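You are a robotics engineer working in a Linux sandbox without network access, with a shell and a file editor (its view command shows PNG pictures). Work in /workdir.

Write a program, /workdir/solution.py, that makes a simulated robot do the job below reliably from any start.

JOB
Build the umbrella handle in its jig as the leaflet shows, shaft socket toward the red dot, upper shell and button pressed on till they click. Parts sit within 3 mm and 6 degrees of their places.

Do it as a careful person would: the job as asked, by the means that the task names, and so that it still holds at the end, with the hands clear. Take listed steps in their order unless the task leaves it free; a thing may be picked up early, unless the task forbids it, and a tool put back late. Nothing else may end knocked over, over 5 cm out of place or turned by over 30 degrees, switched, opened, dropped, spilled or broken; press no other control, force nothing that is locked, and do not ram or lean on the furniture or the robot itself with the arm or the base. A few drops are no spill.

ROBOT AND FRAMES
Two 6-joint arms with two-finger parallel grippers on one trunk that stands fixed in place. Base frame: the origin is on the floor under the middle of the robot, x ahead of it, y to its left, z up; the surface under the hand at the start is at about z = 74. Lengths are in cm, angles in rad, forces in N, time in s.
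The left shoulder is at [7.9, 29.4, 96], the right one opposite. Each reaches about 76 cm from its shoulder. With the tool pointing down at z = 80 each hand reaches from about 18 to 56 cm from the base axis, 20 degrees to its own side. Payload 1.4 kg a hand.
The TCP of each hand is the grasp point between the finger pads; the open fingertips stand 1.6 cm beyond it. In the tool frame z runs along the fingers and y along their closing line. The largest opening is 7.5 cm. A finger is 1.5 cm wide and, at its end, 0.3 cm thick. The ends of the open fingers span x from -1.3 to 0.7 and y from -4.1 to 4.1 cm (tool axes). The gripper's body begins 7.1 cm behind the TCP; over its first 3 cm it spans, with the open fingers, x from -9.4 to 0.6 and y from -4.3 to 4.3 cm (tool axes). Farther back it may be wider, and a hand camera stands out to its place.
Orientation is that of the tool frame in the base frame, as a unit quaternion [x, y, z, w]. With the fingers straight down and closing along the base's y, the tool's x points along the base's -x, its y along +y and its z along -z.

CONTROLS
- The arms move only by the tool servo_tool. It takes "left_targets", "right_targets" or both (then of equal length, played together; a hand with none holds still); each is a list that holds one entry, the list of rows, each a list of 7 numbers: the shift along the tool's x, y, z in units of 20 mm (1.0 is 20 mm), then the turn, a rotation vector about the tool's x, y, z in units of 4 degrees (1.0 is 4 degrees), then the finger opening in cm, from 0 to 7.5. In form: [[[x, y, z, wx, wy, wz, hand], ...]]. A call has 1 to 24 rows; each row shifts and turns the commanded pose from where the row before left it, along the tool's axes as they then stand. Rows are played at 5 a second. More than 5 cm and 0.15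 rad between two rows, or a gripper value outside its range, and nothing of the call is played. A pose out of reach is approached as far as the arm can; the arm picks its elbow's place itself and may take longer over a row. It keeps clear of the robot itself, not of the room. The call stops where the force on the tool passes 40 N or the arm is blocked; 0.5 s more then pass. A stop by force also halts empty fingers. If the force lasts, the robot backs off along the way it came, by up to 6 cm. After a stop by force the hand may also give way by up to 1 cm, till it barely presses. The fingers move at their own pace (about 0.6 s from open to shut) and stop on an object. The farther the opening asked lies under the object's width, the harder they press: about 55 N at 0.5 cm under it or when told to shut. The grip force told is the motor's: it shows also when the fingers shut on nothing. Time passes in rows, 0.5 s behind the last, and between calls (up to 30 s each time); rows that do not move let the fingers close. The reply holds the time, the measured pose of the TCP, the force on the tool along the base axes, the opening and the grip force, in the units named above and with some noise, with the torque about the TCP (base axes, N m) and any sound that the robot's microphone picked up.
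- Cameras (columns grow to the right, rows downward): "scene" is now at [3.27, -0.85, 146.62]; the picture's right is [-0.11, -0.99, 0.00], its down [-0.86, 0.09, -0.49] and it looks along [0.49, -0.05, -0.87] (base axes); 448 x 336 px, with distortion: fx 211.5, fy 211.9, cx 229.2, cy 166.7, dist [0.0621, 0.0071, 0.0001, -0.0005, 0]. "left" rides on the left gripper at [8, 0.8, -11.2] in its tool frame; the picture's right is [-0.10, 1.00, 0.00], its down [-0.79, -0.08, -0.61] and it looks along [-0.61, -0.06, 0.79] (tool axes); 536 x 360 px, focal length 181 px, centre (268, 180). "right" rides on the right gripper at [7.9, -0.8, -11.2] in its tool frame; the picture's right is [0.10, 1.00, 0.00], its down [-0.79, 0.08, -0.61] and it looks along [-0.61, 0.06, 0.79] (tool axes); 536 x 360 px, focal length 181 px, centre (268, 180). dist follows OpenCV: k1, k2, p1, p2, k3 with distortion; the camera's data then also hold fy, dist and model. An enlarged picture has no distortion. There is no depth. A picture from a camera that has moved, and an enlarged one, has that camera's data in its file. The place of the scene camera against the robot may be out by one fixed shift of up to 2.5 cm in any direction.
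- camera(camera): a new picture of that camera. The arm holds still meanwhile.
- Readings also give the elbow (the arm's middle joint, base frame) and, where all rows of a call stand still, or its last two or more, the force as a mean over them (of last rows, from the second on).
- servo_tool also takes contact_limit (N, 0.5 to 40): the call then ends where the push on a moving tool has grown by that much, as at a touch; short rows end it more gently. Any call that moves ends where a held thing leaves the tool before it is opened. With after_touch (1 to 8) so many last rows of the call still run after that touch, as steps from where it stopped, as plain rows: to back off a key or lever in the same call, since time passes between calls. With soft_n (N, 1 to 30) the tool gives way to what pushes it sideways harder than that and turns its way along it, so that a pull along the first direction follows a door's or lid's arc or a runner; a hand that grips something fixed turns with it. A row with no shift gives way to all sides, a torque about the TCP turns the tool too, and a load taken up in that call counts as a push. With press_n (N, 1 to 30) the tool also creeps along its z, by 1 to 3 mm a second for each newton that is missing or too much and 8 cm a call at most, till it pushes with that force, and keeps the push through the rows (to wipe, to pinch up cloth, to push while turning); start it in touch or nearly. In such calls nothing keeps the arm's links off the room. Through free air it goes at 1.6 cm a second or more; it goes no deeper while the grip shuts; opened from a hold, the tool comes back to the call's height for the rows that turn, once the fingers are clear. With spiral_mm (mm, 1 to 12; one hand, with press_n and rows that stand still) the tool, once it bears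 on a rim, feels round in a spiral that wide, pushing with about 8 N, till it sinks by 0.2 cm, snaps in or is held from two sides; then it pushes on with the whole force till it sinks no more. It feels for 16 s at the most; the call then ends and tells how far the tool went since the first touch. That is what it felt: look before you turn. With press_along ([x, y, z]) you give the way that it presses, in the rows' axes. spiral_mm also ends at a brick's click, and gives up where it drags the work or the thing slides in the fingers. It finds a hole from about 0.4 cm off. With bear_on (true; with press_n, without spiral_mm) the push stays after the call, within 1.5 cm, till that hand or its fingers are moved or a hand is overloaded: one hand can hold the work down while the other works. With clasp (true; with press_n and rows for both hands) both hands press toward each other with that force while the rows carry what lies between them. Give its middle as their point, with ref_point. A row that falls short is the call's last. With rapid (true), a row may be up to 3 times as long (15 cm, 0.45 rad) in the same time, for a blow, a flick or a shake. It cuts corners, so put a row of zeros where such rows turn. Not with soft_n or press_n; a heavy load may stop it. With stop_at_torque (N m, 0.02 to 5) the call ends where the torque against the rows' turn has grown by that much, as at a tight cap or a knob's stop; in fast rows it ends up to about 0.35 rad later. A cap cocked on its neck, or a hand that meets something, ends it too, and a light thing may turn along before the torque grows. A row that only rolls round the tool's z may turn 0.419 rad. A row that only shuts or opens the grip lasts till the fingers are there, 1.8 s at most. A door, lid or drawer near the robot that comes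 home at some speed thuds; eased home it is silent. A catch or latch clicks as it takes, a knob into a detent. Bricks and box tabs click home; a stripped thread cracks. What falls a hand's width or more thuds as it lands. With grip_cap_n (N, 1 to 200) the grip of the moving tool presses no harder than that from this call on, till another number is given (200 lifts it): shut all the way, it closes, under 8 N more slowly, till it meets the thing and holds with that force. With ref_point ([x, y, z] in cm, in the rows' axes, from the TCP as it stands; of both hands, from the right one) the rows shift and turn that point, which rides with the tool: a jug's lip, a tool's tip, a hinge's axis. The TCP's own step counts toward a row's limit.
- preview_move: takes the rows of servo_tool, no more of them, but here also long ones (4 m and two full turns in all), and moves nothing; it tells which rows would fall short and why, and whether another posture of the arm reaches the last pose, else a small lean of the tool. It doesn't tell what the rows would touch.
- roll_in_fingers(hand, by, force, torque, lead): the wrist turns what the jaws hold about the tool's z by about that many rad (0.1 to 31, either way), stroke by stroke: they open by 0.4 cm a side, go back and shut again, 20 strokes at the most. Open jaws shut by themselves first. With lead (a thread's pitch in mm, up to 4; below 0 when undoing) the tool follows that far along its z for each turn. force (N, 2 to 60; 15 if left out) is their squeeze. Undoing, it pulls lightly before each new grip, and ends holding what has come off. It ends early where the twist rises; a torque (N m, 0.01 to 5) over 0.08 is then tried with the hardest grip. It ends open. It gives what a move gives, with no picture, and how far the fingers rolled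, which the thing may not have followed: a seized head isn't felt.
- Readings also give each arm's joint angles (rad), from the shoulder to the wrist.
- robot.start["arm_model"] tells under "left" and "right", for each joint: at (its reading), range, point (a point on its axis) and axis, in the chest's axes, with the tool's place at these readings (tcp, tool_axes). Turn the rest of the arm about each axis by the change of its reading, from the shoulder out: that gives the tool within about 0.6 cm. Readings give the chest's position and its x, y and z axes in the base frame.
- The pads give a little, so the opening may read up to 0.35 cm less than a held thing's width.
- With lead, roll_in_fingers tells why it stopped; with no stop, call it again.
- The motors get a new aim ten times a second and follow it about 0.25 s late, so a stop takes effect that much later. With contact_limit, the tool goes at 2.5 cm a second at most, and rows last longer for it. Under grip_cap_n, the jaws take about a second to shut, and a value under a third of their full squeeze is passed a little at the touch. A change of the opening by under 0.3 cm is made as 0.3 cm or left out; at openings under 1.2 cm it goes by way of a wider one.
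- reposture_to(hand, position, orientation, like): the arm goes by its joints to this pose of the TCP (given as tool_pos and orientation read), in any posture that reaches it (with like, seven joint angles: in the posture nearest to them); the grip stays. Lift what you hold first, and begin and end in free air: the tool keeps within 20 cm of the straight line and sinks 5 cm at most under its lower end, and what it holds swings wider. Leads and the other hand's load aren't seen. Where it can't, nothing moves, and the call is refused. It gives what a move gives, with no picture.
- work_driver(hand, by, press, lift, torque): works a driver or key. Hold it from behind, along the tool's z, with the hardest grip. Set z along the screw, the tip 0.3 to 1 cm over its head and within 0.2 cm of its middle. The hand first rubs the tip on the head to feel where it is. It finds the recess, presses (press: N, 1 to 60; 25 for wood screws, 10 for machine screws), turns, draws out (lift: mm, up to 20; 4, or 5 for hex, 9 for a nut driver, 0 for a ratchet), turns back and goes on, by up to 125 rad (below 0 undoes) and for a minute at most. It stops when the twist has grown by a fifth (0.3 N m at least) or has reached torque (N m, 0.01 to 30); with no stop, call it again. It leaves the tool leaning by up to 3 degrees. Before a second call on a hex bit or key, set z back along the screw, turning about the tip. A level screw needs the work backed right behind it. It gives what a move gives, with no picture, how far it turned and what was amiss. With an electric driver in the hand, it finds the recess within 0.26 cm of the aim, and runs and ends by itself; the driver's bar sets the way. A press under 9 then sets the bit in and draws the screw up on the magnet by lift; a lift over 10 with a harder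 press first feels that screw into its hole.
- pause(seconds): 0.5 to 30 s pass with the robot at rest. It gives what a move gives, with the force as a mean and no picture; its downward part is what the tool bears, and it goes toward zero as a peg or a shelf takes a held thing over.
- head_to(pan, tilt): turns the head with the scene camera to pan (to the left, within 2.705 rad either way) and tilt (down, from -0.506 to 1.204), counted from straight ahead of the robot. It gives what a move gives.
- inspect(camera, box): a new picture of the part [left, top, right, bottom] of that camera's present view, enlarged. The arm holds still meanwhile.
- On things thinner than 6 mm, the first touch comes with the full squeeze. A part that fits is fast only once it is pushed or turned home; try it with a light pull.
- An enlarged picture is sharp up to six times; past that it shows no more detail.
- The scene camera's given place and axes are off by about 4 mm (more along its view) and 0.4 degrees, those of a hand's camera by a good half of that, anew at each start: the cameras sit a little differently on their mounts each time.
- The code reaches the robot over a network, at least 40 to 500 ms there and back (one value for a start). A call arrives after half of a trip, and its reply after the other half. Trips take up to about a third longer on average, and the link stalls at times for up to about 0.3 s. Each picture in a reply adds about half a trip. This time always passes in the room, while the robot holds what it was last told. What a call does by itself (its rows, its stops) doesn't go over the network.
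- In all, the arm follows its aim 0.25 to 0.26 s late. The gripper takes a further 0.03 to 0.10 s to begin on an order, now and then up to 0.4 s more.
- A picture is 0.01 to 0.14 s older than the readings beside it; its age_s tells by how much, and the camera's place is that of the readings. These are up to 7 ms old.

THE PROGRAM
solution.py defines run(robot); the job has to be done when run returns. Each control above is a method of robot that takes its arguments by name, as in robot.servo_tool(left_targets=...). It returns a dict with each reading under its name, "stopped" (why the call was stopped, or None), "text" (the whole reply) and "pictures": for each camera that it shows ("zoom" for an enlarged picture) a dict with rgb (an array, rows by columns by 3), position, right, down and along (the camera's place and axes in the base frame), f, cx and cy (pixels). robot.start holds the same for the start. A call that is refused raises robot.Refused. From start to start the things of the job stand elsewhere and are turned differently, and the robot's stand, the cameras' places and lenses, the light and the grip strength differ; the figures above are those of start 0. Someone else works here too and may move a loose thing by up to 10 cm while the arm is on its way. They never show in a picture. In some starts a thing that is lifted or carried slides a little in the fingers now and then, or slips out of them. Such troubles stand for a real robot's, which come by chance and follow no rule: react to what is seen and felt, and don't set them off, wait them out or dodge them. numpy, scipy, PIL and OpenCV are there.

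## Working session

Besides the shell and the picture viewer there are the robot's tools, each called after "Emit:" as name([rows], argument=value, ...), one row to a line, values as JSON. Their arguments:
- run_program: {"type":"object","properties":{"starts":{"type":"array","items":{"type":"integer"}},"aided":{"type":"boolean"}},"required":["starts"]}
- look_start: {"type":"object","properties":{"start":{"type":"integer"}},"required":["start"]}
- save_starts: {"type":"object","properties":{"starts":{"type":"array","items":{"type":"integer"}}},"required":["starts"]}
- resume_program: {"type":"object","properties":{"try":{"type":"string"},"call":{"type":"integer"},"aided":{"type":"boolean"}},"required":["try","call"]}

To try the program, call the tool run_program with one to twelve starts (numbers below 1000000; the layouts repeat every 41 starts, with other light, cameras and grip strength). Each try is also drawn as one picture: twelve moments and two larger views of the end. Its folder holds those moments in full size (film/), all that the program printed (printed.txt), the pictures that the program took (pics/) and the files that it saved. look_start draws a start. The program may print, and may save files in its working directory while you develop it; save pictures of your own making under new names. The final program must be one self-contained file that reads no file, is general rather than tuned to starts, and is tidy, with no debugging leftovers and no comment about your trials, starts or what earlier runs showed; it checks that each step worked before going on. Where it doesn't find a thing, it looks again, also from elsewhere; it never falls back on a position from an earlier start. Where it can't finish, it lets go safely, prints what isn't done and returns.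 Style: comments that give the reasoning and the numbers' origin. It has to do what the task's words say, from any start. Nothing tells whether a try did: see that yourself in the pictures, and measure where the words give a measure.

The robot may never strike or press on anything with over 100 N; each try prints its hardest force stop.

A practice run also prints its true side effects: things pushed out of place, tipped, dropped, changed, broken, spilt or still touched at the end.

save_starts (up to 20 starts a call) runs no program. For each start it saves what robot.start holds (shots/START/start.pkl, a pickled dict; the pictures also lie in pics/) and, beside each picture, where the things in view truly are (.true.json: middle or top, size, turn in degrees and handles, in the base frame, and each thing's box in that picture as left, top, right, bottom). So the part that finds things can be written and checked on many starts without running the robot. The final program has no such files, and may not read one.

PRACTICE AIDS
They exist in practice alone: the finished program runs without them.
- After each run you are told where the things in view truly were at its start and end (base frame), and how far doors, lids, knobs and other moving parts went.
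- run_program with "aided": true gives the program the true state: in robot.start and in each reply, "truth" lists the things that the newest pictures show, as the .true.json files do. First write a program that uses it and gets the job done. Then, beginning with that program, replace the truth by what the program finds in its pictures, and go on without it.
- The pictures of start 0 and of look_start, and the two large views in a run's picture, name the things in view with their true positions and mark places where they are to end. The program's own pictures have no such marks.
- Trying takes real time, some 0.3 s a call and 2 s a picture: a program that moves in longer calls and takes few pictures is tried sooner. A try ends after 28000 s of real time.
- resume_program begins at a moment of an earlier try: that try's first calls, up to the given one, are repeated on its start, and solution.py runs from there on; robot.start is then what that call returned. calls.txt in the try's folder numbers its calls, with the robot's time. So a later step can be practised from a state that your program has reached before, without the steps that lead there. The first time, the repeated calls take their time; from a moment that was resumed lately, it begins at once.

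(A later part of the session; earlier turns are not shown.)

```bash
cd /workdir; ls; wc -l src/*.py; cat build.sh mk.sh; cat src/00_header.py src/10_geometry.py src/20_shapes.py
```

```text
bak
build.sh
dev
lg.sh
log.txt
mk.sh
mont.py
ov
pics
res.sh
runs
shots
sm.sh
solution.py
src
start0
tmp
     8 src/00_header.py
    69 src/10_geometry.py
   157 src/20_shapes.py
   121 src/30_parts.py
    79 src/35_steps.py
   401 src/40_vision.py
    93 src/50_belief.py
   292 src/60_arms.py
   444 src/70_room.py
   258 src/75_plans.py
   557 src/80_job.py
  2479 total
#!/bin/sh
cd /workdir; python - <<'P'
import glob
s='\n'.join(open(f).read().rstrip('\n')+'\n\n' for f in sorted(glob.glob('src/*.py'))).rstrip('\n')+'\n'
compile(s,'solution','exec'); open('dev/sol.py','w').write(s); print(len(s.splitlines()),'lines')
P
#!/bin/sh
# dev build: solution.py = program + hooks + optional extra
cd /workdir; ./build.sh && cat dev/sol.py dev/hooks.py $1 > solution.py && python -c "import solution"
"""Assembles the umbrella handle in its jig."""

import itertools

import cv2
import numpy as np
from scipy.spatial.transform import Rotation

# ----------------------------------------------------------------------------
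# Poses (4 x 4 matrices; cm and rad)
# ----------------------------------------------------------------------------

def unit(v):
    return v / np.maximum(np.linalg.norm(v, axis=-1, keepdims=True), 1e-12)


def skew(v):
    return np.array([[0, -v[2], v[1]], [v[2], 0, -v[0]], [-v[1], v[0], 0.0]])


def rot(vector):
    return cv2.Rodrigues(np.asarray(vector, float))[0]


def rot_vector(matrix):
    return Rotation.from_matrix(matrix).as_rotvec()


def pose(matrix=None, place=(0, 0, 0)):
    out = np.eye(4)
    out[:3, 3] = place
    if matrix is not None:
        out[:3, :3] = matrix
    return out


def shift(x=0.0, y=0.0, z=0.0):
    return pose(None, (x, y, z))


def turn(x=0.0, y=0.0, z=0.0):
    return pose(rot((x, y, z)))


def inverse(t):
    return pose(t[:3, :3].T, -t[:3, :3].T @ t[:3, 3])


def apply(t, points):
    return np.asarray(points) @ t[:3, :3].T + t[:3, 3]


def nudge(six):
    """The small motion [shift, rotation vector] as a pose."""
    return pose(rot(six[3:]), six[:3])


def between(a, b):
    """The motion from pose a to pose b in a's axes: a @ nudge(result) == b."""
    d = inverse(a) @ b
    return np.r_[d[:3, 3], rot_vector(d[:3, :3])]


def adjoint(t):
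    """Carries a small motion from the axes of t into those that t is given in."""
    r = t[:3, :3]
    return np.block([[r, skew(t[:3, 3]) @ r], [np.zeros((3, 3)), r]])


def yaw_of(t):
    return np.arctan2(t[1, 0] - t[0, 1], t[0, 0] + t[1, 1])


def tilt_of(t):
    return np.arccos(np.clip(t[2, 2], -1, 1))


# ----------------------------------------------------------------------------
# Shapes: unions of convex prisms, some with prisms cut out of them
# ----------------------------------------------------------------------------

class Prism:
    """A convex outline drawn out from z0 to z1 in its own frame.

    bevel is the radius of its edges: one for all, or (bottom, top, upright).
    """

    def __init__(self, outline, z0, z1, frame=np.eye(4), bevel=0.0, cuts=()):
        outline = np.asarray(outline, float)
        self.bevel, self.cuts = np.broadcast_to(bevel, 3), cuts
        self.low, self.high = (apply(frame, np.c_[outline, np.full(len(outline), z)])
                               for z in (z0, z1))
        self.axis = frame[:3, 2]
        self.sides = np.cross(unit(np.roll(self.low, -1, 0) - self.low), self.axis)
        self.sides *= np.sign(self.sides[0] @ (self.low[0] - self.low.mean(0)))
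        self.normals = np.vstack([self.sides, self.axis, -self.axis])
        self.offsets = np.sum(self.normals * np.vstack([self.low, self.high[0], self.low[0]]), 1)

    def depth(self, points):
        """Distance outside the nearest face; negative inside."""
        out = (points @ self.normals.T - self.offsets).max(1)
        for cut in self.cuts:
            out = np.maximum(out, -cut.depth(points))
        return out

    def span(self, origin, rays):
        """Where each line origin + t * ray enters and leaves the uncut prism."""
        rate = rays @ self.normals.T
        rate[np.abs(rate) < 1e-9] = 1e-9
        t = (self.offsets - self.normals @ origin) / rate
        return np.where(rate < 0, t, -np.inf).max(1), np.where(rate > 0, t, np.inf).min(1)

    def first_hit(self, origin, rays):
        """The t at which each line first meets material, or infinity."""
        near, far = self.span(origin, rays)
        holes = [cut.span(origin, rays) for cut in self.cuts]
        for enter, leave in holes * len(holes):
            near = np.where((enter <= near + 1e-6) & (leave > near), leave, near)
        return np.where((near < far - 1e-5) & (far > 0), near, np.inf)

    def edge_rows(self, spacing):
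        """Points along all edges, as rows [point, tangent, normal 1, normal 2, bevel]."""
        rows = []
        ring = np.roll(self.low, -1, 0) - self.low
        ends = np.r_[0, np.cumsum(np.linalg.norm(ring, axis=1))]
        count = int(np.ceil(ends[-1] / spacing))
        for along in (np.arange(count) + 0.5) * ends[-1] / count:
            i = np.searchsorted(ends, along) - 1
            for rim, cap, bevel in zip((self.low, self.high), (-self.axis, self.axis), self.bevel):
                point = rim[i] + unit(ring[i]) * (along - ends[i])
                rows.append(np.r_[point, unit(ring[i]), self.sides[i], cap, bevel])
        count = int(np.ceil(np.linalg.norm(self.high[0] - self.low[0]) / spacing))
        for i, (low, high) in enumerate(zip(self.low, self.high)):
            for part in (np.arange(count) + 0.5) / count:
                rows.append(np.r_[low + part * (high - low), self.axis,
                                  self.sides[i - 1], self.sides[i], self.bevel[2]])
        return rows


def rectangle(x0, x1, y0, y1):
    return [(x0, y0), (x1, y0), (x1, y1), (x0, y1)]


def circle(x, y, radius, corners=32, start=0.0):
    angles = start + np.arange(corners) * 2 * np.pi / corners
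    return np.c_[x + radius * np.cos(angles), y + radius * np.sin(angles)]


def rounded(half_x, half_y, radius):
    arcs = []
    for quarter, (sx, sy) in enumerate(((1, 1), (-1, 1), (-1, -1), (1, -1))):
        angles = (quarter + np.linspace(0, 1, 7)) * np.pi / 2
        arcs.append(np.c_[sx * (half_x - radius) + radius * np.cos(angles),
                          sy * (half_y - radius) + radius * np.sin(angles)])
    return np.vstack(arcs)


def box(x0, x1, y0, y1, z0, z1, **more):
    return Prism(rectangle(*sorted((x0, x1)), *sorted((y0, y1))), z0, z1, **more)


class Shape:
    """A rigid body: tells which of its edges a camera sees and what it hides.

    trusted picks, from an array of points, those whose edges are good to measure by.
    """

    def __init__(self, prisms, spacing, trusted=lambda points: True):
        self.prisms = prisms
        self.corners = np.vstack([np.vstack([p.low, p.high]) for p in prisms])
        self.low, self.high = self.corners.min(0), self.corners.max(0)
        self.middle = (self.low + self.high) / 2
        self.radius = np.linalg.norm(self.corners - self.middle, axis=1).max()
        rows = np.array([row for p in prisms for q in (p, *p.cuts) for row in q.edge_rows(spacing)])
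        point, tangent, one, two = (rows[:, i:i + 3] for i in (0, 3, 6, 9))
        # Faces that meet at under 25 degrees are facets of one round surface.
        smooth = np.sum(one * two, 1) > 0.9
        # Of the four quarters round a true edge, one or three hold material;
        # edges that are buried or cut away fail this test.
        into_two, into_one = unit(np.cross(tangent, one)), unit(np.cross(tangent, two))
        into_two *= np.sign(np.sum(into_two * two, 1))[:, None]
        into_one *= np.sign(np.sum(into_one * one, 1))[:, None]
        signs = np.array([(-1, -1), (-1, 1), (1, -1), (1, 1)])
        full = np.array([self.depth(point + 0.01 * (a * into_one + b * into_two)) < 0
                         for a, b in signs]).T
        convex, concave = full.sum(1) == 1, full.sum(1) == 3
        outward = np.where(convex[:, None], -signs[full.argmax(1)], signs[full.argmin(1)])
        on_skin = (self.depth(point - 0.01 * one) < 0) & (self.depth(point + 0.01 * one) > 0)
        outward[smooth] = 1
        keep = np.where(smooth, on_skin, convex | concave) & trusted(point)
        self.point, self.tangent = point[keep], tangent[keep]
        self.one, self.two = (one * outward[:, :1])[keep], (two * outward[:, 1:])[keep]
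        self.smooth, self.concave = smooth[keep], (concave & ~smooth)[keep]
        self.bevel = np.where(convex & ~smooth, rows[:, 12], 0)[keep]

    def depth(self, points):
        return np.min([p.depth(points) for p in self.prisms], 0)

    def gap(self, points, most):
        """The depth of the points within most of the bounding box; of the others, their distance from it."""
        out = np.maximum(self.low - points, points - self.high).max(-1)
        near = out < most
        out[near] = self.depth(points[near])
        return out

    def first_hit(self, origin, rays):
        return np.min([p.first_hit(origin, rays) for p in self.prisms], 0)

    def edges_from(self, eye):
        """The edge points seen from eye, their tangents, outward normals and kind."""
        sight = unit(eye - self.point)
        facing_one, facing_two = np.sum(self.one * sight, 1), np.sum(self.two * sight, 1)
        contour = ((facing_one > 0) != (facing_two > 0)) & ~self.concave
        crease = (np.minimum(facing_one, facing_two) > 0.15) & ~self.smooth
        take = contour | crease
        sight, contour, tangent = sight[take], contour[take], self.tangent[take]
        one, two, corner = self.one[take], self.two[take], self.point[take]
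        middle = unit(one + two)
        across = unit(np.cross(tangent, sight))
        across *= np.where(np.sum(across * middle, 1) < 0, -1, 1)[:, None]
        # A rounded edge shows where its little cylinder turns away from the eye.
        axis = -(one + two) / (1 + np.sum(one * two, 1))[:, None]
        point = corner + self.bevel[take, None] * (axis + np.where(contour[:, None], across, middle))
        probe = corner + 0.02 * np.where(contour[:, None], across, middle)
        hit = self.first_hit(eye, probe - eye)
        seen = hit > 0.995
        kind = np.where(contour, np.where(np.isinf(hit), OUTLINE, STEP), CREASE)
        return point[seen], tangent[seen], across[seen], kind[seen]


# An outline has the background behind it, a step more of the same body.
OUTLINE, STEP, CREASE = range(3)
```

```bash
cd /workdir; cat src/30_parts.py src/35_steps.py
```

```text
# ----------------------------------------------------------------------------
# The things of the job. Sizes are those of the parts themselves, in cm. Each
# has z = 0 at its foot and +x toward the red dot once it is in its place.
# ----------------------------------------------------------------------------

TABLE = 74.0
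# Frames that lay a prism's axis along x (outline in y, z) or y (outline in x, z).
ALONG_X = pose(np.array([[0, 0, 1], [1, 0, 0], [0, 1, 0]]))
ALONG_Y = pose(np.array([[1, 0, 0], [0, 0, 1], [0, 1, 0]]))

# Colours relative to the bare table's, which cancels light and colour cast:
# the middle and spread of log(red / green), log(blue / green), log(brightness).
BARE = (0, 0, 0), (0.02, 0.035, 0.25)
GREY = (-0.08, 0.14, -0.3), (0.035, 0.05, 0.3)
BLUE = (-0.5, 0.7, -0.8), (0.22, 0.2, 0.6)
CREAM = (0.015, -0.12, -0.15), (0.03, 0.05, 0.4)
BLACK = (-0.03, 0.08, -1.3), (0.08, 0.15, 0.3)
YELLOW = (0.16, -0.95, -0.3), (0.08, 0.35, 0.4)
STEEL = (-0.035, 0.12, -0.35), (0.03, 0.05, 0.45)
WHITE = (-0.03, 0.12, 0.1), (0.03, 0.045, 0.3)
PAPER = (-0.025, 0.1, 0.2), (0.03, 0.04, 0.25)
RED = (0.85, 0.08, -0.8), (0.25, 0.2, 0.5)


class Part(Shape):
    """A shape with a name and colour; turns says how often it repeats about z (0: round).

    Turned end for end about x = pivot, it is most easily mistaken for itself.
    """

    def __init__(self, name, colour, prisms, spacing, turns=1, pivot=0.0, **more):
        super().__init__(prisms, spacing, **more)
        self.name, self.colour, self.turns = name, colour, turns
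        self.twin = shift(2 * pivot) @ turn(z=np.pi)
        # The shape by which it hides other things and stands in the way.
        self.solid = self


def tube(x, outer, inner, z0, z1, **more):
    return Prism(circle(x, 0, outer), z0, z1, cuts=[Prism(circle(x, 0, inner), z0, z1)], **more)


def mirrored(x0, x1, y0, y1, z0, z1):
    return [box(x0, x1, side * y0, side * y1, z0, z1, bevel=0.04) for side in (1, -1)]


# The jig's z = 0 is the top of its plate. Its polished sides mirror the table,
# so only the edges from there up can be seen.
JIG_PLATE = 1.0
RED_DOT = (7.05, 1.25, 0.0)
JIG = Part('jig', GREY, [
    box(-8.48, 8.48, -3.56, 3.56, -0.09, -0.06),
    box(4.68, 5.4, -1.2, 1.2, -0.08, 0.57, bevel=0.06),
    box(-6.8, -4.68, -1.2, 1.2, -0.08, 0.35, bevel=0.06),
    Prism(circle(*RED_DOT[:2], 0.5), -0.08, 0.02),
    Prism(circle(-7.33, 2.5, 0.54, 6, np.pi / 6), -0.08, 0.26),
    Prism(circle(7.33, -2.5, 0.54, 6, np.pi / 6), -0.08, 0.26),
    *mirrored(2.43, 3.59, 1.97, 2.59, -0.08, 0.76),
    *mirrored(-3.59, -2.43, 1.97, 2.59, -0.08, 0.76)], 0.2)
JIG.solid = Shape([box(-8.48, 8.48, -3.56, 3.56, -JIG_PLATE, -0.06), *JIG.prisms[1:]], 1.0)

LOWER = Part('lower shell', BLUE, [
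    Prism(rounded(4.6, 1.895, 0.7), 0, 1.37, bevel=(0.35, 0.08, 0), cuts=[
        Prism(rounded(4.35, 1.68, 0.57), 0.33, 1.37),
        box(-4.6, -4.35, -0.45, 0.45, 0.33, 1.37),
        box(4.35, 4.6, -0.75, 0.75, 0.68, 1.37)]),
    Prism(circle(-0.3, 0, 0.3, 24), 0.2, 2.38, bevel=0.12),
    box(-3.35, -3.1, -1.7, 1.7, 0.2, 1.09, bevel=0.05),
    box(-1.82, -1.57, -1.7, 1.7, 0.2, 1.09, bevel=0.05),
    *mirrored(-3.1, -1.82, 0.96, 1.15, 0.2, 1.09),
    *mirrored(-0.89, 0.29, 0.76, 0.95, 0.2, 1.67),
    *mirrored(1.66, 1.94, 0.8, 1.7, 0.2, 1.09),
    *mirrored(1.94, 4.19, 1.06, 1.24, 0.2, 1.09)], 0.15)

SOCKET = Part('shaft socket', CREAM, [
    box(-1.7, -1.3, -1, 1, 0, 2, bevel=0.08),
    box(0.055, 0.465, -1, 1, 0, 2, bevel=0.08),
    Prism(circle(0, 1, 0.705), -1.6, 1.71, ALONG_X, 0.08,
          cuts=[Prism(circle(0, 1, 0.5), 0.5, 1.71, ALONG_X)])], 0.1, pivot=-0.62)

EYE = Part('strap eye', BLACK, [
    box(0.775, 1.57, -0.895, 0.895, 0, 0.98, bevel=0.08),
    box(-0.2, 0.9, -0.4, 0.4, 0, 0.97, bevel=0.08),
    tube(-0.68, 0.895, 0.435, 0, 0.97, bevel=0.08)], 0.1)

BLOCK = Part('lock block', YELLOW, [box(-0.595, 0.595, -0.897, 0.897, 0, 1.68, bevel=0.07)], 0.08, turns=2)

# The coil is taken as the tube that it winds round.
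SPRING = Part('spring', STEEL, [tube(0, 0.506, 0.423, 0.02, 0.91, bevel=0.04)], 0.06, turns=0)

CATCH = Part('catch', WHITE, [
    box(-1.303, 0.303, -0.703, 0.703, 0.01, 1, bevel=0.055, cuts=[Prism(circle(-0.5, 0, 0.347, 24), 0, 1)]),
    Prism([(0.2, -0.535), (1.295, -0.205), (1.295, 0.205), (0.2, 0.535)], 0.01, 0.99, bevel=0.055)],
    0.08, pivot=-0.5)

UPPER = Part('upper shell', BLUE, [
    Prism(rounded(4.6, 1.89, 0.68), 0.05, 1.6, bevel=(0.05, 0.37, 0), cuts=[
        Prism(rounded(4.37, 1.67, 0.5), 0, 1.37),
        box(4.37, 4.6, -0.74, 0.74, 0, 0.71)]),
    tube(-0.3, 1.21, 0.93, 1.4, 2.0, bevel=0.02)], 0.15)

BUTTON = Part('button', RED, [Prism(circle(0, 0, 0.894), 0.04, 1.13, bevel=(0.08, 0.1, 0))], 0.08, turns=0)

# The leaflet is an A3 sheet on a stand; its frame is the middle of its lower edge.
LEAFLET = Part('leaflet', PAPER, [Prism([(0, 0), (19.3, 0), (15.2, 26.3)], -21.2, 21.2, ALONG_X)], 0.5,
               trusted=lambda p: p[:, 1] < 0.58 * p[:, 2] + 0.1)


def finger(side):
    """One finger in tool axes, moved so that its pad lies in y = 0."""
    flip = np.diag([1, side, 1, 1.0])
    back = Prism([(-0.5, 1.6), (-2.62, -1), (-4.8, -3), (-9.4, -6), (-9.4, 1.6)], 0, 3.1, flip @ ALONG_Y)
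    blade = [(0, 1.6), (0.283, 1.6), (0.763, -1.09), (0.763, -6.5), (0, -6.5)]
    root = [(0, -1.09), (0.763, -1.09), (3.025, -6.5), (0, -6.5)]
    prisms = [Prism(outline, -9.4, 0.6, flip @ ALONG_X, cuts=[back]) for outline in (blade, root)]
    # Only the tip and the straight front are modelled closely enough to measure by.
    return Shape(prisms, 0.08, lambda p: (p[:, 2] > -1) | ((p[:, 2] > -2.6) & (p[:, 0] > 0)))


FINGERS = {side: finger(side) for side in (1, -1)}

class Grip:
    """A way to take a part: the jaws close round (x, 0), across it or end to end.

    tips is the fingertips' height over the part's foot. lift is how far over
    its seat the part is let go, so that the fingers stay clear of the shell.
    """

    def __init__(self, x, width, tips, lift, end_to_end=False):
        self.x, self.width, self.tips, self.lift = x, width, tips, lift
        self.yaw = np.pi / 2 * end_to_end

    def hand(self, yaw, pitch):
        """The hand's pose in the part's frame; pitch leans the hand toward its camera."""
        lean = turn(y=-pitch) @ np.diag([-1, 1, -1, 1.0])
        pad = apply(lean, PAD)
        lowest = pad[:, 2].min()
        middle = pad[pad[:, 2] < lowest + 0.5, 0].mean()
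        return shift(self.x) @ turn(z=self.yaw + yaw) @ shift(-middle, 0, self.tips - lowest) @ lean


# Points on the end of a pad in tool axes: 1.05 cm wide at the tip, the back at 45 degrees.
PAD = np.array([(x, 0, z) for z in np.arange(1.6, 0, -0.05) for x in np.arange(0.6, z - 2.06, -0.05)])


class Step:
    """One step of the leaflet: part goes onto base at seat.

    entry is the height over the seat at which it first may touch something;
    with one_rim, there is no other height at which it can get stuck. A part
    that clicks is first pressed on while held, with up to that many newtons.
    """

    def __init__(self, part, base, seat, entry, grips, one_rim=False, clicks=0):
        self.part, self.base, self.seat = part, base, shift(*seat)
        self.entry, self.grips, self.one_rim, self.clicks = entry, grips, one_rim, clicks


STEPS = [
    Step(LOWER, JIG, (0, 0, 0), 0.75, [Grip(0, 3.8, 0.4, 0)]),
    Step(SOCKET, LOWER, (3.75, 0, 0.38), 0.75, [Grip(0, 3.4, 1.0, 0.05, True), Grip(0.26, 2, 1.05, 0.25)]),
    Step(EYE, LOWER, (-5.03, 0, 0.38), 1.0, [Grip(-0.8, 1.8, 0.3, 0)]),
    Step(BLOCK, LOWER, (-2.46, 0, 0.38), 0.75, [Grip(0, 1.8, 0.9, 0.3), Grip(0, 1.2, 0.9, 0.3, True)]),
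    Step(SPRING, LOWER, (-0.3, 0, 0.38), 2.0, [Grip(0, 1.05, 0.25, 1.25)], one_rim=True),
    Step(CATCH, LOWER, (0.2, 0, 1.28), 1.1, [Grip(-0.5, 1.4, 0.35, 0.25)], one_rim=True),
    Step(UPPER, LOWER, (0, 0, 1.33), 0.7, [Grip(0, 3.8, 0.4, 0)], clicks=24),
    Step(BUTTON, UPPER, (-0.3, 0, 1.58), 0.42, [Grip(0, 1.8, 0.6, 0.1)], clicks=14)]


def diameters(centre, width, frame=np.eye(4), count=8):
    """The pinches across something round, whose axis is the frame's z."""
    return [(centre, frame[:3, :3] @ (np.cos(a), np.sin(a), 0), width) for a in np.arange(count) * np.pi / count]


# Where else a part can be pinched to fetch or right it: middle, closing line and width.
X, Y, Z = np.eye(3)
PINCHES = {
    LOWER: [((x, 0, 0.85), Y, 3.8) for x in (-3, -1.5, 0, 1.5, 3)] + diameters((-0.3, 0, 2.15), 0.6),
    SOCKET: [((x, 0, 1), line, 2) for x in (-1.5, 0.26) for line in (Y, Z)] + [((0, 0, 1), X, 3.4)]
            + diameters((1.2, 0, 1), 1.4, ALONG_X, 6),
    EYE: [((1.17, 0, 0.7), Y, 1.8), ((0, 0, 0.7), X, 3.15)] + diameters((-0.68, 0, 0.7), 1.8),
    BLOCK: [((0, 0, z), line, width) for z in (0.85, 1.2) for line, width in ((X, 1.2), (Y, 1.8))],
    SPRING: diameters((0, 0, 0.6), 1.05, count=16),
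    CATCH: [((-0.5, 0, 0.7), Y, 1.4), ((0, 0, 0.7), X, 2.6)],
    UPPER: [((x, 0, 0.8), Y, 3.8) for x in (-3, -1.5, 0, 1.5, 3)] + diameters((-0.3, 0, 1.95), 2.42),
    BUTTON: diameters((0, 0, 0.75), 1.8, count=16)}


def resting(part, x=0.0, y=0.0):
    """The part rolled about x or y by so many quarter turns, lying with its middle over the origin."""
    rolled = turn(x * np.pi / 2, y * np.pi / 2)
    return shift(*-apply(rolled, part.middle)[:2], -apply(rolled, part.corners)[:, 2].min()) @ rolled


# How else than upright a part may come to rest after a fall, as far as it looks different then.
TUMBLED = {part: [resting(part, *turns) for turns in ways] for part, ways in {
    LOWER: [(1, 0)], SOCKET: [(0, -1)], EYE: [(1, 0)], BLOCK: [(0, 1), (1, 0)], SPRING: [(1, 0)],
    CATCH: [(1, 0)], UPPER: [(1, 0), (2, 0)], BUTTON: [(1, 0)], JIG: []}.items()}
# These are the same upside down.
REVERSIBLE = (SOCKET, EYE, BLOCK, SPRING, CATCH)
```

```bash
cd /workdir; cat src/40_vision.py
```

```text
# ----------------------------------------------------------------------------
# Vision: finds a shape by its edges and colour, and fits its pose to the edges
# ----------------------------------------------------------------------------

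# Brightness and two colour differences; colour counts double, as shadows have none.
CHANNELS = np.float32([[1 / 3, 1 / 3, 1 / 3], [1.41, 0, -1.41], [0.82, -1.63, 0.82]])

# Added to all pixel values, so that the grain in black does not pass for colour.
DARK = 4.0


def sample(image, pixels):
    pixels = np.float32(pixels)
    shape = pixels.shape[:-1] + image.shape[2:]
    pixels = pixels.reshape(len(pixels), -1, 2)
    return cv2.remap(image, pixels, None, cv2.INTER_LINEAR,
                     borderMode=cv2.BORDER_REPLICATE).reshape(shape)


def blur(image, sigma):
    return cv2.GaussianBlur(image, (0, 0), sigma)


class Picture:
    """A picture without distortion; to be searched, its colours are divided by the bare table's."""

    def __init__(self, colours, f, centre):
        self.colours, self.f, self.centre = np.float32(colours), f, np.asarray(centre, float)
        self.size = np.array(colours.shape[1::-1])
        self.smooth = blur(self.colours, 0.7)
        self.tone = self.smooth @ CHANNELS.T
        self.cache = {}

    def project(self, points):
        # centre counts from the picture's corner, pixel numbers from a pixel's middle.
        return self.f * points[..., :2] / np.maximum(points[..., 2:], 0.1) + self.centre - 0.5

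    def rays(self, pixels):
        flat = (np.asarray(pixels) + 0.5 - self.centre) / self.f
        return np.concatenate([flat, np.ones_like(flat[..., :1])], -1)

    def holds(self, pixels, margin=3):
        return np.all((pixels > margin) & (pixels < self.size - 1 - margin), -1)

    def divided_by(self, colour):
        return Picture((self.colours + DARK) / colour, self.f, self.centre)

    def shrunk(self, scale):
        """The picture made smaller by about this factor, in steps of root two."""
        step = int(round(-2 * np.log2(scale)))
        if step <= 0:
            return self
        if step not in self.cache:
            scale = 2 ** (-step / 2)
            small = cv2.resize(self.colours, None, fx=scale, fy=scale, interpolation=cv2.INTER_AREA)
            self.cache[step] = Picture(small, self.f * scale, self.centre * scale)
        return self.cache[step]

    def likeness(self, colour):
        """For each pixel, from 0 to 1, how well it has this colour."""
        if colour not in self.cache:
            red, green, blue = np.moveaxis(np.log(self.smooth), 2, 0)
            found = np.dstack([red - green, blue - green, np.log(self.tone[..., 0])])
            off = np.sum(((found - np.float32(colour[0])) / np.float32(colour[1])) ** 2, 2)
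            self.cache[colour] = 1 / (1 + (off / 4) ** 2)
        return self.cache[colour]

    def colourful(self):
        """1 where the colour is much stronger than any on the table, floor or paper."""
        return np.float32(np.linalg.norm(self.tone[..., 1:], axis=2) > 0.5 * self.tone[..., 0])

    def grain(self):
        """Edges as vectors at twice their normal's angle, of length 1 where they are plain."""
        if 'grain' not in self.cache:
            dx, dy = (cv2.Sobel(self.tone, -1, *order) / 8 for order in ((1, 0), (0, 1)))
            xx, xy, yy = (np.sum(a * b, 2) for a, b in ((dx, dx), (dx, dy), (dy, dy)))
            # A step of 2.5 % of the table's brightness a pixel counts half, less in the dark.
            full = xx + yy + 0.025 ** 2 * self.tone[..., 0]
            self.cache['grain'] = blur(np.dstack([(xx - yy) / full, 2 * xy / full]), 0.7)
        return self.cache['grain']


class Edges:
    """The edge points of a shape at a pose (in camera axes) that show in a picture.

    others lists (shape, pose) of what may stand in front of it.
    """

    def __init__(self, picture, shape, where, others=()):
        points, tangents, outward, kinds = shape.edges_from(inverse(where)[:3, 3])
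        pixels = picture.project(apply(where, points))
        along = unit(picture.project(apply(where, points + 0.01 * tangents)) - pixels)
        normals = along[:, ::-1] * (1, -1)
        out = picture.project(apply(where, points + 0.01 * outward)) - pixels
        normals *= np.where(np.sum(normals * out, 1) < 0, -1, 1)[:, None]
        depth = apply(where, points)[:, 2]
        keep = picture.holds(pixels) & (depth > 1)
        # Edges that something in front covers or nearly touches would mislead.
        for other, other_where in others:
            back = inverse(other_where)
            for aside in (-2.5, 2.5):
                rays = picture.rays(pixels + aside * normals) * depth[:, None]
                keep &= other.first_hit(back[:3, 3], rays @ back[:3, :3].T) > 0.998
        self.points, self.pixels, self.normals = points[keep], pixels[keep], normals[keep]
        self.outline = kinds[keep] == OUTLINE
        # Creases show only by shading, so they count less.
        self.weights = np.where(kinds[keep] == CREASE, 0.4, 1.0)
        self.count, self.share = len(self.points), np.mean(keep) if len(keep) else 0.0


def image_motion(picture, where, points):
    """How each point's pixel moves with a small motion of the shape: n x 2 x 6."""
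    seen = apply(where, points)
    by_shift = np.zeros((len(points), 2, 3))
    by_shift[:, 0, 0] = by_shift[:, 1, 1] = 1
    by_shift[:, :, 2] = -seen[:, :2] / seen[:, 2:]
    by_shift = picture.f / seen[:, 2, None, None] * by_shift @ where[:3, :3]
    return np.concatenate([by_shift, np.cross(points[:, None], by_shift)], 2)


def coarse_view(picture, shape, where):
    """The picture at a size where the shape is 20 to 60 pixels in radius, by its own size."""
    return picture.shrunk(20 * shape.radius ** 0.5 * where[2, 3] / (picture.f * shape.radius))


def slide(picture, part, where, reach, others=(), on_table=False):
    """Slides the part's edges over the picture by up to reach cm: the best score and pose.

    The score adds how well edges run along the part's and how the colour
    changes across its outline, each from 0 to 1.
    """
    edges = Edges(picture, part, where, others)
    if edges.count < 15 or not edges.outline.any():
        return -1.0, where
    low = np.floor(edges.pixels.min(0)).astype(int) - 3
    high = np.ceil(edges.pixels.max(0)).astype(int) + 4
    kernel = np.zeros((*(high - low)[::-1], 4), np.float32)

    def mark(pixels, channel, values):
        np.add.at(kernel[..., channel], tuple((np.round(pixels).astype(int) - low).T[::-1]), values)

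    nx, ny = edges.normals.T
    weights = edges.weights / edges.weights.sum()
    mark(edges.pixels, 0, weights * (nx * nx - ny * ny))
    mark(edges.pixels, 1, weights * 2 * nx * ny)
    rim, out = edges.pixels[edges.outline], edges.normals[edges.outline]
    mark(rim - 1.5 * out, 2, 0.6 / len(rim))
    mark(rim + 2.0 * out, 2, -0.3 / len(rim))
    mark(rim + 3.0 * out, 3, 0.4 * on_table / len(rim))
    layers = [*np.moveaxis(picture.grain(), 2, 0), picture.likeness(part.colour), picture.likeness(BARE)]
    room = int(np.ceil(reach * picture.f / where[2, 3]))
    start, end = np.maximum(low - room, 0), np.minimum(high + room, picture.size)
    area = np.dstack([layer[start[1]:end[1], start[0]:end[0]] for layer in layers])
    area = np.pad(area, [*zip((start - low + room)[::-1], (high + room - end)[::-1]), (0, 0)])
    scores = cv2.matchTemplate(area, kernel, cv2.TM_CCORR)
    # A slight pull toward the expected place settles ties.
    steps = np.arange(-room, room + 1)
    scores -= 0.05 * (steps[:, None] ** 2 + steps ** 2) / room ** 2
    row, column = np.unravel_index(scores.argmax(), scores.shape)
    middle = apply(where, part.middle)
    moved = picture.rays(picture.project(middle) + (steps[column], steps[row]))
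    return scores[row, column], pose(rot(np.cross(unit(middle), unit(moved)))) @ where


def find_edges(picture, edges, reach, colour=None):
    """Looks across each edge point for the likeliest edge: its offset in pixels and strength."""
    steps = np.arange(-reach - 2, reach + 2.01, 0.5)
    lines = edges.pixels[:, None] + steps[:, None] * edges.normals[:, None]
    along = edges.normals[:, None, ::-1] * (1.5, -1.5)
    tone = sum(sample(picture.tone, lines + side * along) for side in (-1, 0, 1)) / 3
    slope = np.linalg.norm(tone[:, 3:] - tone[:, :-3], axis=2) / 1.5
    strength = (slope / np.sqrt(tone[:, 3:, 0] + tone[:, :-3, 0]) * 1.4)[:, 1:-1]
    places = (steps[3:] + steps[:-3])[1:-1] / 2
    peaks = (slope[:, 1:-1] >= slope[:, :-2]) & (slope[:, 1:-1] > slope[:, 2:])
    merit = peaks * np.sqrt(strength) * np.exp(-0.5 * (places / (0.7 * reach)) ** 2)
    if colour:
        like = sample(picture.likeness(colour), lines)
        merit *= 0.4 + edges.outline[:, None] * np.maximum(like[:, :-5] - like[:, 5:], 0)
    each, best = np.arange(len(merit)), merit.argmax(1)
    before, at, after = (slope[each, best + i] for i in range(3))
    offset = places[best] + 0.25 * (before - after) / np.minimum(before - 2 * at + after, -1e-9)
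    return np.clip(offset, -reach - 1, reach + 1), strength[each, best] * peaks[each, best]


class Fit:
    """The pose that best agrees with the edges in some pictures and with what was expected.

    views lists (picture, shape, its pose in the fitted frame, others in front).
    pose and covariance are the result; support is the share of the edges that
    were found where they should be, and colour how much of the rim has the part's.
    """

    def __init__(self, views, start, expected, covariance, reaches):
        self.pose, self.covariance = start, covariance
        self.support = self.colour = self.share = 0.0
        belief = np.linalg.inv(covariance)
        for reach in reaches:
            found = [self.measure(*view, reach) for view in views]
            if min(edges.count for edges, _, _ in found) < 15:
                self.support = 0.0
                return
            for width in np.maximum(0.7 * reach * 0.7 ** np.arange(4), 0.8):
                rows = [self.compare(view[0], view[2], *more) for view, more in zip(views, found)]
                motion, miss, weights, clear = (np.concatenate(column) for column in zip(*rows))
                # Neighbouring edge points share their errors: a view counts as
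                # about 15 separate points, each good to half a pixel at best.
                trust = weights * clear / (1 + (miss / width) ** 2) ** 2
                trust *= 15 * len(views) / weights.sum() / (0.6 * width) ** 2
                normal = motion.T @ (motion * trust[:, None]) + belief
                pull = motion.T @ (trust * miss) + belief @ between(self.pose, expected)
                self.pose = self.pose @ nudge(np.linalg.solve(normal, pull))
        self.covariance = np.linalg.inv(normal)
        self.support = np.average(clear * (np.abs(miss) < 1.3), weights=weights)
        picture, shape, edges = *views[0][:2], found[0][0]
        self.share = edges.share
        if isinstance(shape, Part) and edges.outline.any():
            inside = (edges.pixels - 2 * edges.normals)[edges.outline]
            self.colour = sample(picture.likeness(shape.colour), inside).mean()

    def measure(self, picture, shape, offset, others, reach):
        edges = Edges(picture, shape, self.pose @ offset, others)
        if edges.count == 0:
            return edges, None, None
        shifts, strength = find_edges(picture, edges, reach, getattr(shape, 'colour', None))
        # Grain makes slopes of up to about 0.8 % of the table's brightness a pixel.
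        clear = np.clip((strength - 0.008) / 0.012, 0, 1)
        return edges, edges.pixels + shifts[:, None] * edges.normals, clear

    def compare(self, picture, offset, edges, targets, clear):
        points = apply(offset, edges.points)
        motion = np.einsum('ni,nij->nj', edges.normals, image_motion(picture, self.pose, points))
        miss = np.sum((targets - picture.project(apply(self.pose, points))) * edges.normals, 1)
        return motion, miss, edges.weights, clear


def fit_part(picture, part, start, expected, covariance, others=()):
    """Fits from a start that slide gave, whose pixels may be larger than the picture's."""
    coarse = picture.f / coarse_view(picture, part, start).f
    reaches = [r for r in (12, 8, 5) if r < 3.5 * coarse] + [3, 2, 2]
    return Fit([(picture, part, np.eye(4), others)], start, expected, covariance, reaches)


def search_near(picture, part, expected, covariance, slack, others):
    """Searches what the covariance allows, up to three standard deviations, and fits with slack added."""
    small = coarse_view(picture, part, expected)
    root = np.linalg.cholesky(covariance)
    motion = image_motion(small, expected, part.corners) @ root
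    drift = motion.mean(0)
    # The two ways in which the outline may change most, other than by sliding.
    _, sizes, ways = np.linalg.svd((motion - drift).reshape(-1, 6) / len(motion) ** 0.5, False)
    counts = np.minimum(4, (2.5 * sizes[:2] / 1.5).astype(int))
    grids = [np.arange(-count, count + 1) * 2.5 / (count + 0.5) for count in counts]
    reach = (3 * np.linalg.norm(drift, 2) + 2) * expected[2, 3] / small.f
    tries = []
    for steps in itertools.product(*grids):
        score, where = slide(small, part, expected @ nudge(root @ (steps @ ways[:2])), reach, others)
        tries.append((score - 0.01 * np.dot(steps, steps), where))
    tries.sort(key=lambda entry: -entry[0])
    fits = [fit_part(picture, part, where, expected, covariance + slack, others) for _, where in tries[:2]]
    return max(fits, key=lambda fit: fit.support)


def landed(part, where, bodies):
    """The pose moved along the line of sight to where the part first rests on one of the bodies."""
    sight = unit(apply(where, part.middle))
    for depth in np.arange(-3, 2, 0.1):
        at = shift(*depth * sight) @ where
        if any(shape.gap(apply(inverse(place) @ at, part.point), 0).min() < -0.1 for shape, place in bodies):
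            break
    return at


def search_leaning(picture, part, guesses, bodies):
    """The best match of a part that lies on the bodies, leaning off one of these poses: score and pose."""
    chance, small = np.random.default_rng(0), coarse_view(picture, part, guesses[0])

    def wobble(where, spread, reach):
        """Slides the part after a random turn about its middle; the larger it is, the less it can lean."""
        lean = turn(*chance.normal(0, spread / part.radius ** 0.5, 3))
        return slide(small, part, where @ shift(*part.middle) @ lean @ shift(*-part.middle), reach)

    tries = [wobble(guesses[i % len(guesses)], 0.5, 0.4 + 0.3 * part.radius) for i in range(1500)]
    best = 0.0, None
    for score, where in sorted(tries, key=lambda entry: -entry[0])[:12]:
        for spread in np.geomspace(0.3, 0.06, 50):
            score, where = max((score, where), wobble(where, spread, 0.2), key=lambda entry: entry[0])
        sight = np.r_[unit(inverse(where)[:3, 3]), 0, 0, 0]
        covariance = 0.2 ** 2 * np.eye(6) + np.outer(sight, sight)
        where = fit_part(picture, part, where, where, covariance).pose
        # Its distance is told either by its size or by what it lies on.
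        for start in (where, landed(part, where, bodies)):
            fit = fit_part(picture, part, start, start, 0.2 ** 2 * np.eye(6), bodies)
            # The few edges of a part that is mostly hidden match too easily.
            best = max(best, (score * fit.support * min(1, 1.5 * fit.share), fit.pose), key=lambda entry: entry[0])
    return best


def commonest_colour(rgb):
    """The colour round which most of these pixels cluster."""
    logs = np.log(np.reshape(rgb, (-1, 3)) + DARK)
    logs = np.c_[logs[:, 0] - logs[:, 1], logs[:, 2] - logs[:, 1], logs[:, 1]]
    middle = np.median(logs, 0)
    for width in np.repeat([0.08, 0.04, 0.025], 4):
        weights = np.exp(-0.5 * np.sum(((logs - middle) / (width, width, 0.25)) ** 2, 1))
        middle = np.average(logs, 0, weights + 1e-12)
    return np.exp(middle[2] + np.array([middle[0], 0, middle[1]]))


def main_colours(rgb, count):
    """The commonest colours of these pixels, one after the other."""
    rgb = np.reshape(rgb, (-1, 3))
    for _ in range(count):
        if len(rgb):
            colour = commonest_colour(rgb)
            yield colour
            rgb = rgb[np.ptp(np.log((rgb + DARK) / colour), axis=1) > 0.08]


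def stitch(tiles):
    """Joins enlargements from one camera place into one picture: rgb, f and centre."""
    f = max(tile['f'] for tile in tiles)
    corners = [f * (np.array(corner) - (tile['cx'], tile['cy'])) / tile['f']
               for tile in tiles for corner in ((0, 0), tile['rgb'].shape[1::-1])]
    centre, size = -np.min(corners, 0), np.ptp(corners, axis=0).astype(int)
    total = np.full((*size[::-1], 4), 1e-6, np.float32)
    for tile in tiles:
        # Exposure differs from tile to tile, so they fade into each other.
        weight = np.outer(*(np.bartlett(n + 2)[1:-1] for n in tile['rgb'].shape[:2]))[..., None]
        scale = f / tile['f']
        offset = centre - 0.5 + scale * (0.5 - np.array([tile['cx'], tile['cy']]))
        total += cv2.warpAffine(np.float32(np.dstack([tile['rgb'] * weight, weight])),
                                np.c_[scale * np.eye(2), offset], tuple(size))
    return total[..., :3] / total[..., 3:], f, centre


class TableView:
    """A picture laid out on a grid over the table; camera is its pose in the base frame."""

    CELL = 0.2
    GRID = np.dstack(np.meshgrid(np.arange(10, 90, CELL), np.arange(-80, 80, CELL), indexing='ij'))

    def __init__(self, picture, camera, level):
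        self.picture, self.camera, self.level = picture, camera, level
        self.bare = self.lay_out(picture.likeness(BARE), 0)

    @classmethod
    def lookup(cls, chart, points):
        cells = np.round((points[:, :2] - cls.GRID[0, 0]) / cls.CELL).astype(int)
        return chart[tuple(np.clip(cells, 0, np.array(chart.shape) - 1).T)]

    def lay_out(self, image, height):
        """What the image shows over each cell at this height above the table."""
        points = np.dstack([self.GRID, np.full(self.GRID.shape[:2], self.level + height)])
        pixels = self.picture.project(apply(inverse(self.camera), points))
        return sample(image, pixels) * self.picture.holds(pixels)

    @classmethod
    def distance_to(cls, shape, where):
        """For each cell, how far it is from the ground that a shape covers."""
        cells = np.int32((apply(where, shape.corners)[:, 1::-1] - cls.GRID[0, 0, ::-1]) / cls.CELL)
        outside = cv2.fillConvexPoly(np.ones(cls.GRID.shape[:2], np.uint8), cv2.convexHull(cells), 0)
        return cv2.distanceTransform(outside, cv2.DIST_L2, 5) * cls.CELL

    def blobs(self, part, allowed, on_table, count):
        """Places where a patch has the part's colour and size, and on the table has bare top round it."""
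        like = self.lay_out(self.picture.likeness(part.colour), part.high[2] * 0.6)
        size = part.radius / self.CELL
        merit = (blur(like, 0.4 * size) - blur(like, size)) * allowed
        if on_table:
            merit *= blur(self.bare, size + 4)
        places = []
        while len(places) < count and merit.max() > 0.005:
            places.append(self.GRID[np.unravel_index(merit.argmax(), merit.shape)])
            merit[np.linalg.norm(self.GRID - places[-1], axis=2) < 0.7 * part.radius + 0.5] = 0
        return places

    def search(self, part, rests, allowed, others):
        """The best match of the part in one of its resting poses: score, pose and which rest."""
        back = inverse(self.camera)
        places, best = self.blobs(part, allowed, True, 5), (0.0, None, None)
        for rest in rests:
            tries = []
            turns = part.turns if rest[2, 2] > 0.9 else 1
            # Turned in steps that move the rim by about 4 pixels of the coarse view.
            count = int(28 * part.radius ** 0.5 / turns) if turns else 1
            for place, yaw in itertools.product(places, np.arange(count) * 2 * np.pi / count / max(turns, 1)):
                guess = back @ shift(*place, self.level) @ turn(z=yaw) @ rest
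                small = coarse_view(self.picture, part, guess)
                tries.append(slide(small, part, guess, 0.4 + 0.3 * part.radius, others, True))
            starts = [where for _, where in sorted(tries, key=lambda entry: -entry[0])[:4]]
            for where in starts + [where @ part.twin for where in starts[:2] if part.turns == 1]:
                # The camera's distance from it may be out by 3 %; on the table it lies flat.
                sight = np.r_[unit(inverse(where)[:3, 3]), 0, 0, 0] * 0.03 * where[2, 3]
                upright = np.r_[0, 0, 0, (self.camera @ where)[2, :3]] * 0.2
                covariance = np.diag(np.repeat([0.3, 0.02], 3)) ** 2 + np.outer(sight, sight) + np.outer(upright, upright)
                fit = fit_part(self.picture, part, where, where, covariance, others)
                small = coarse_view(self.picture, part, where)
                score = slide(small, part, fit.pose, 0.05, others, True)[0] * fit.support
                if score > best[0]:
                    best = score, self.camera @ fit.pose, rest
        return best
```

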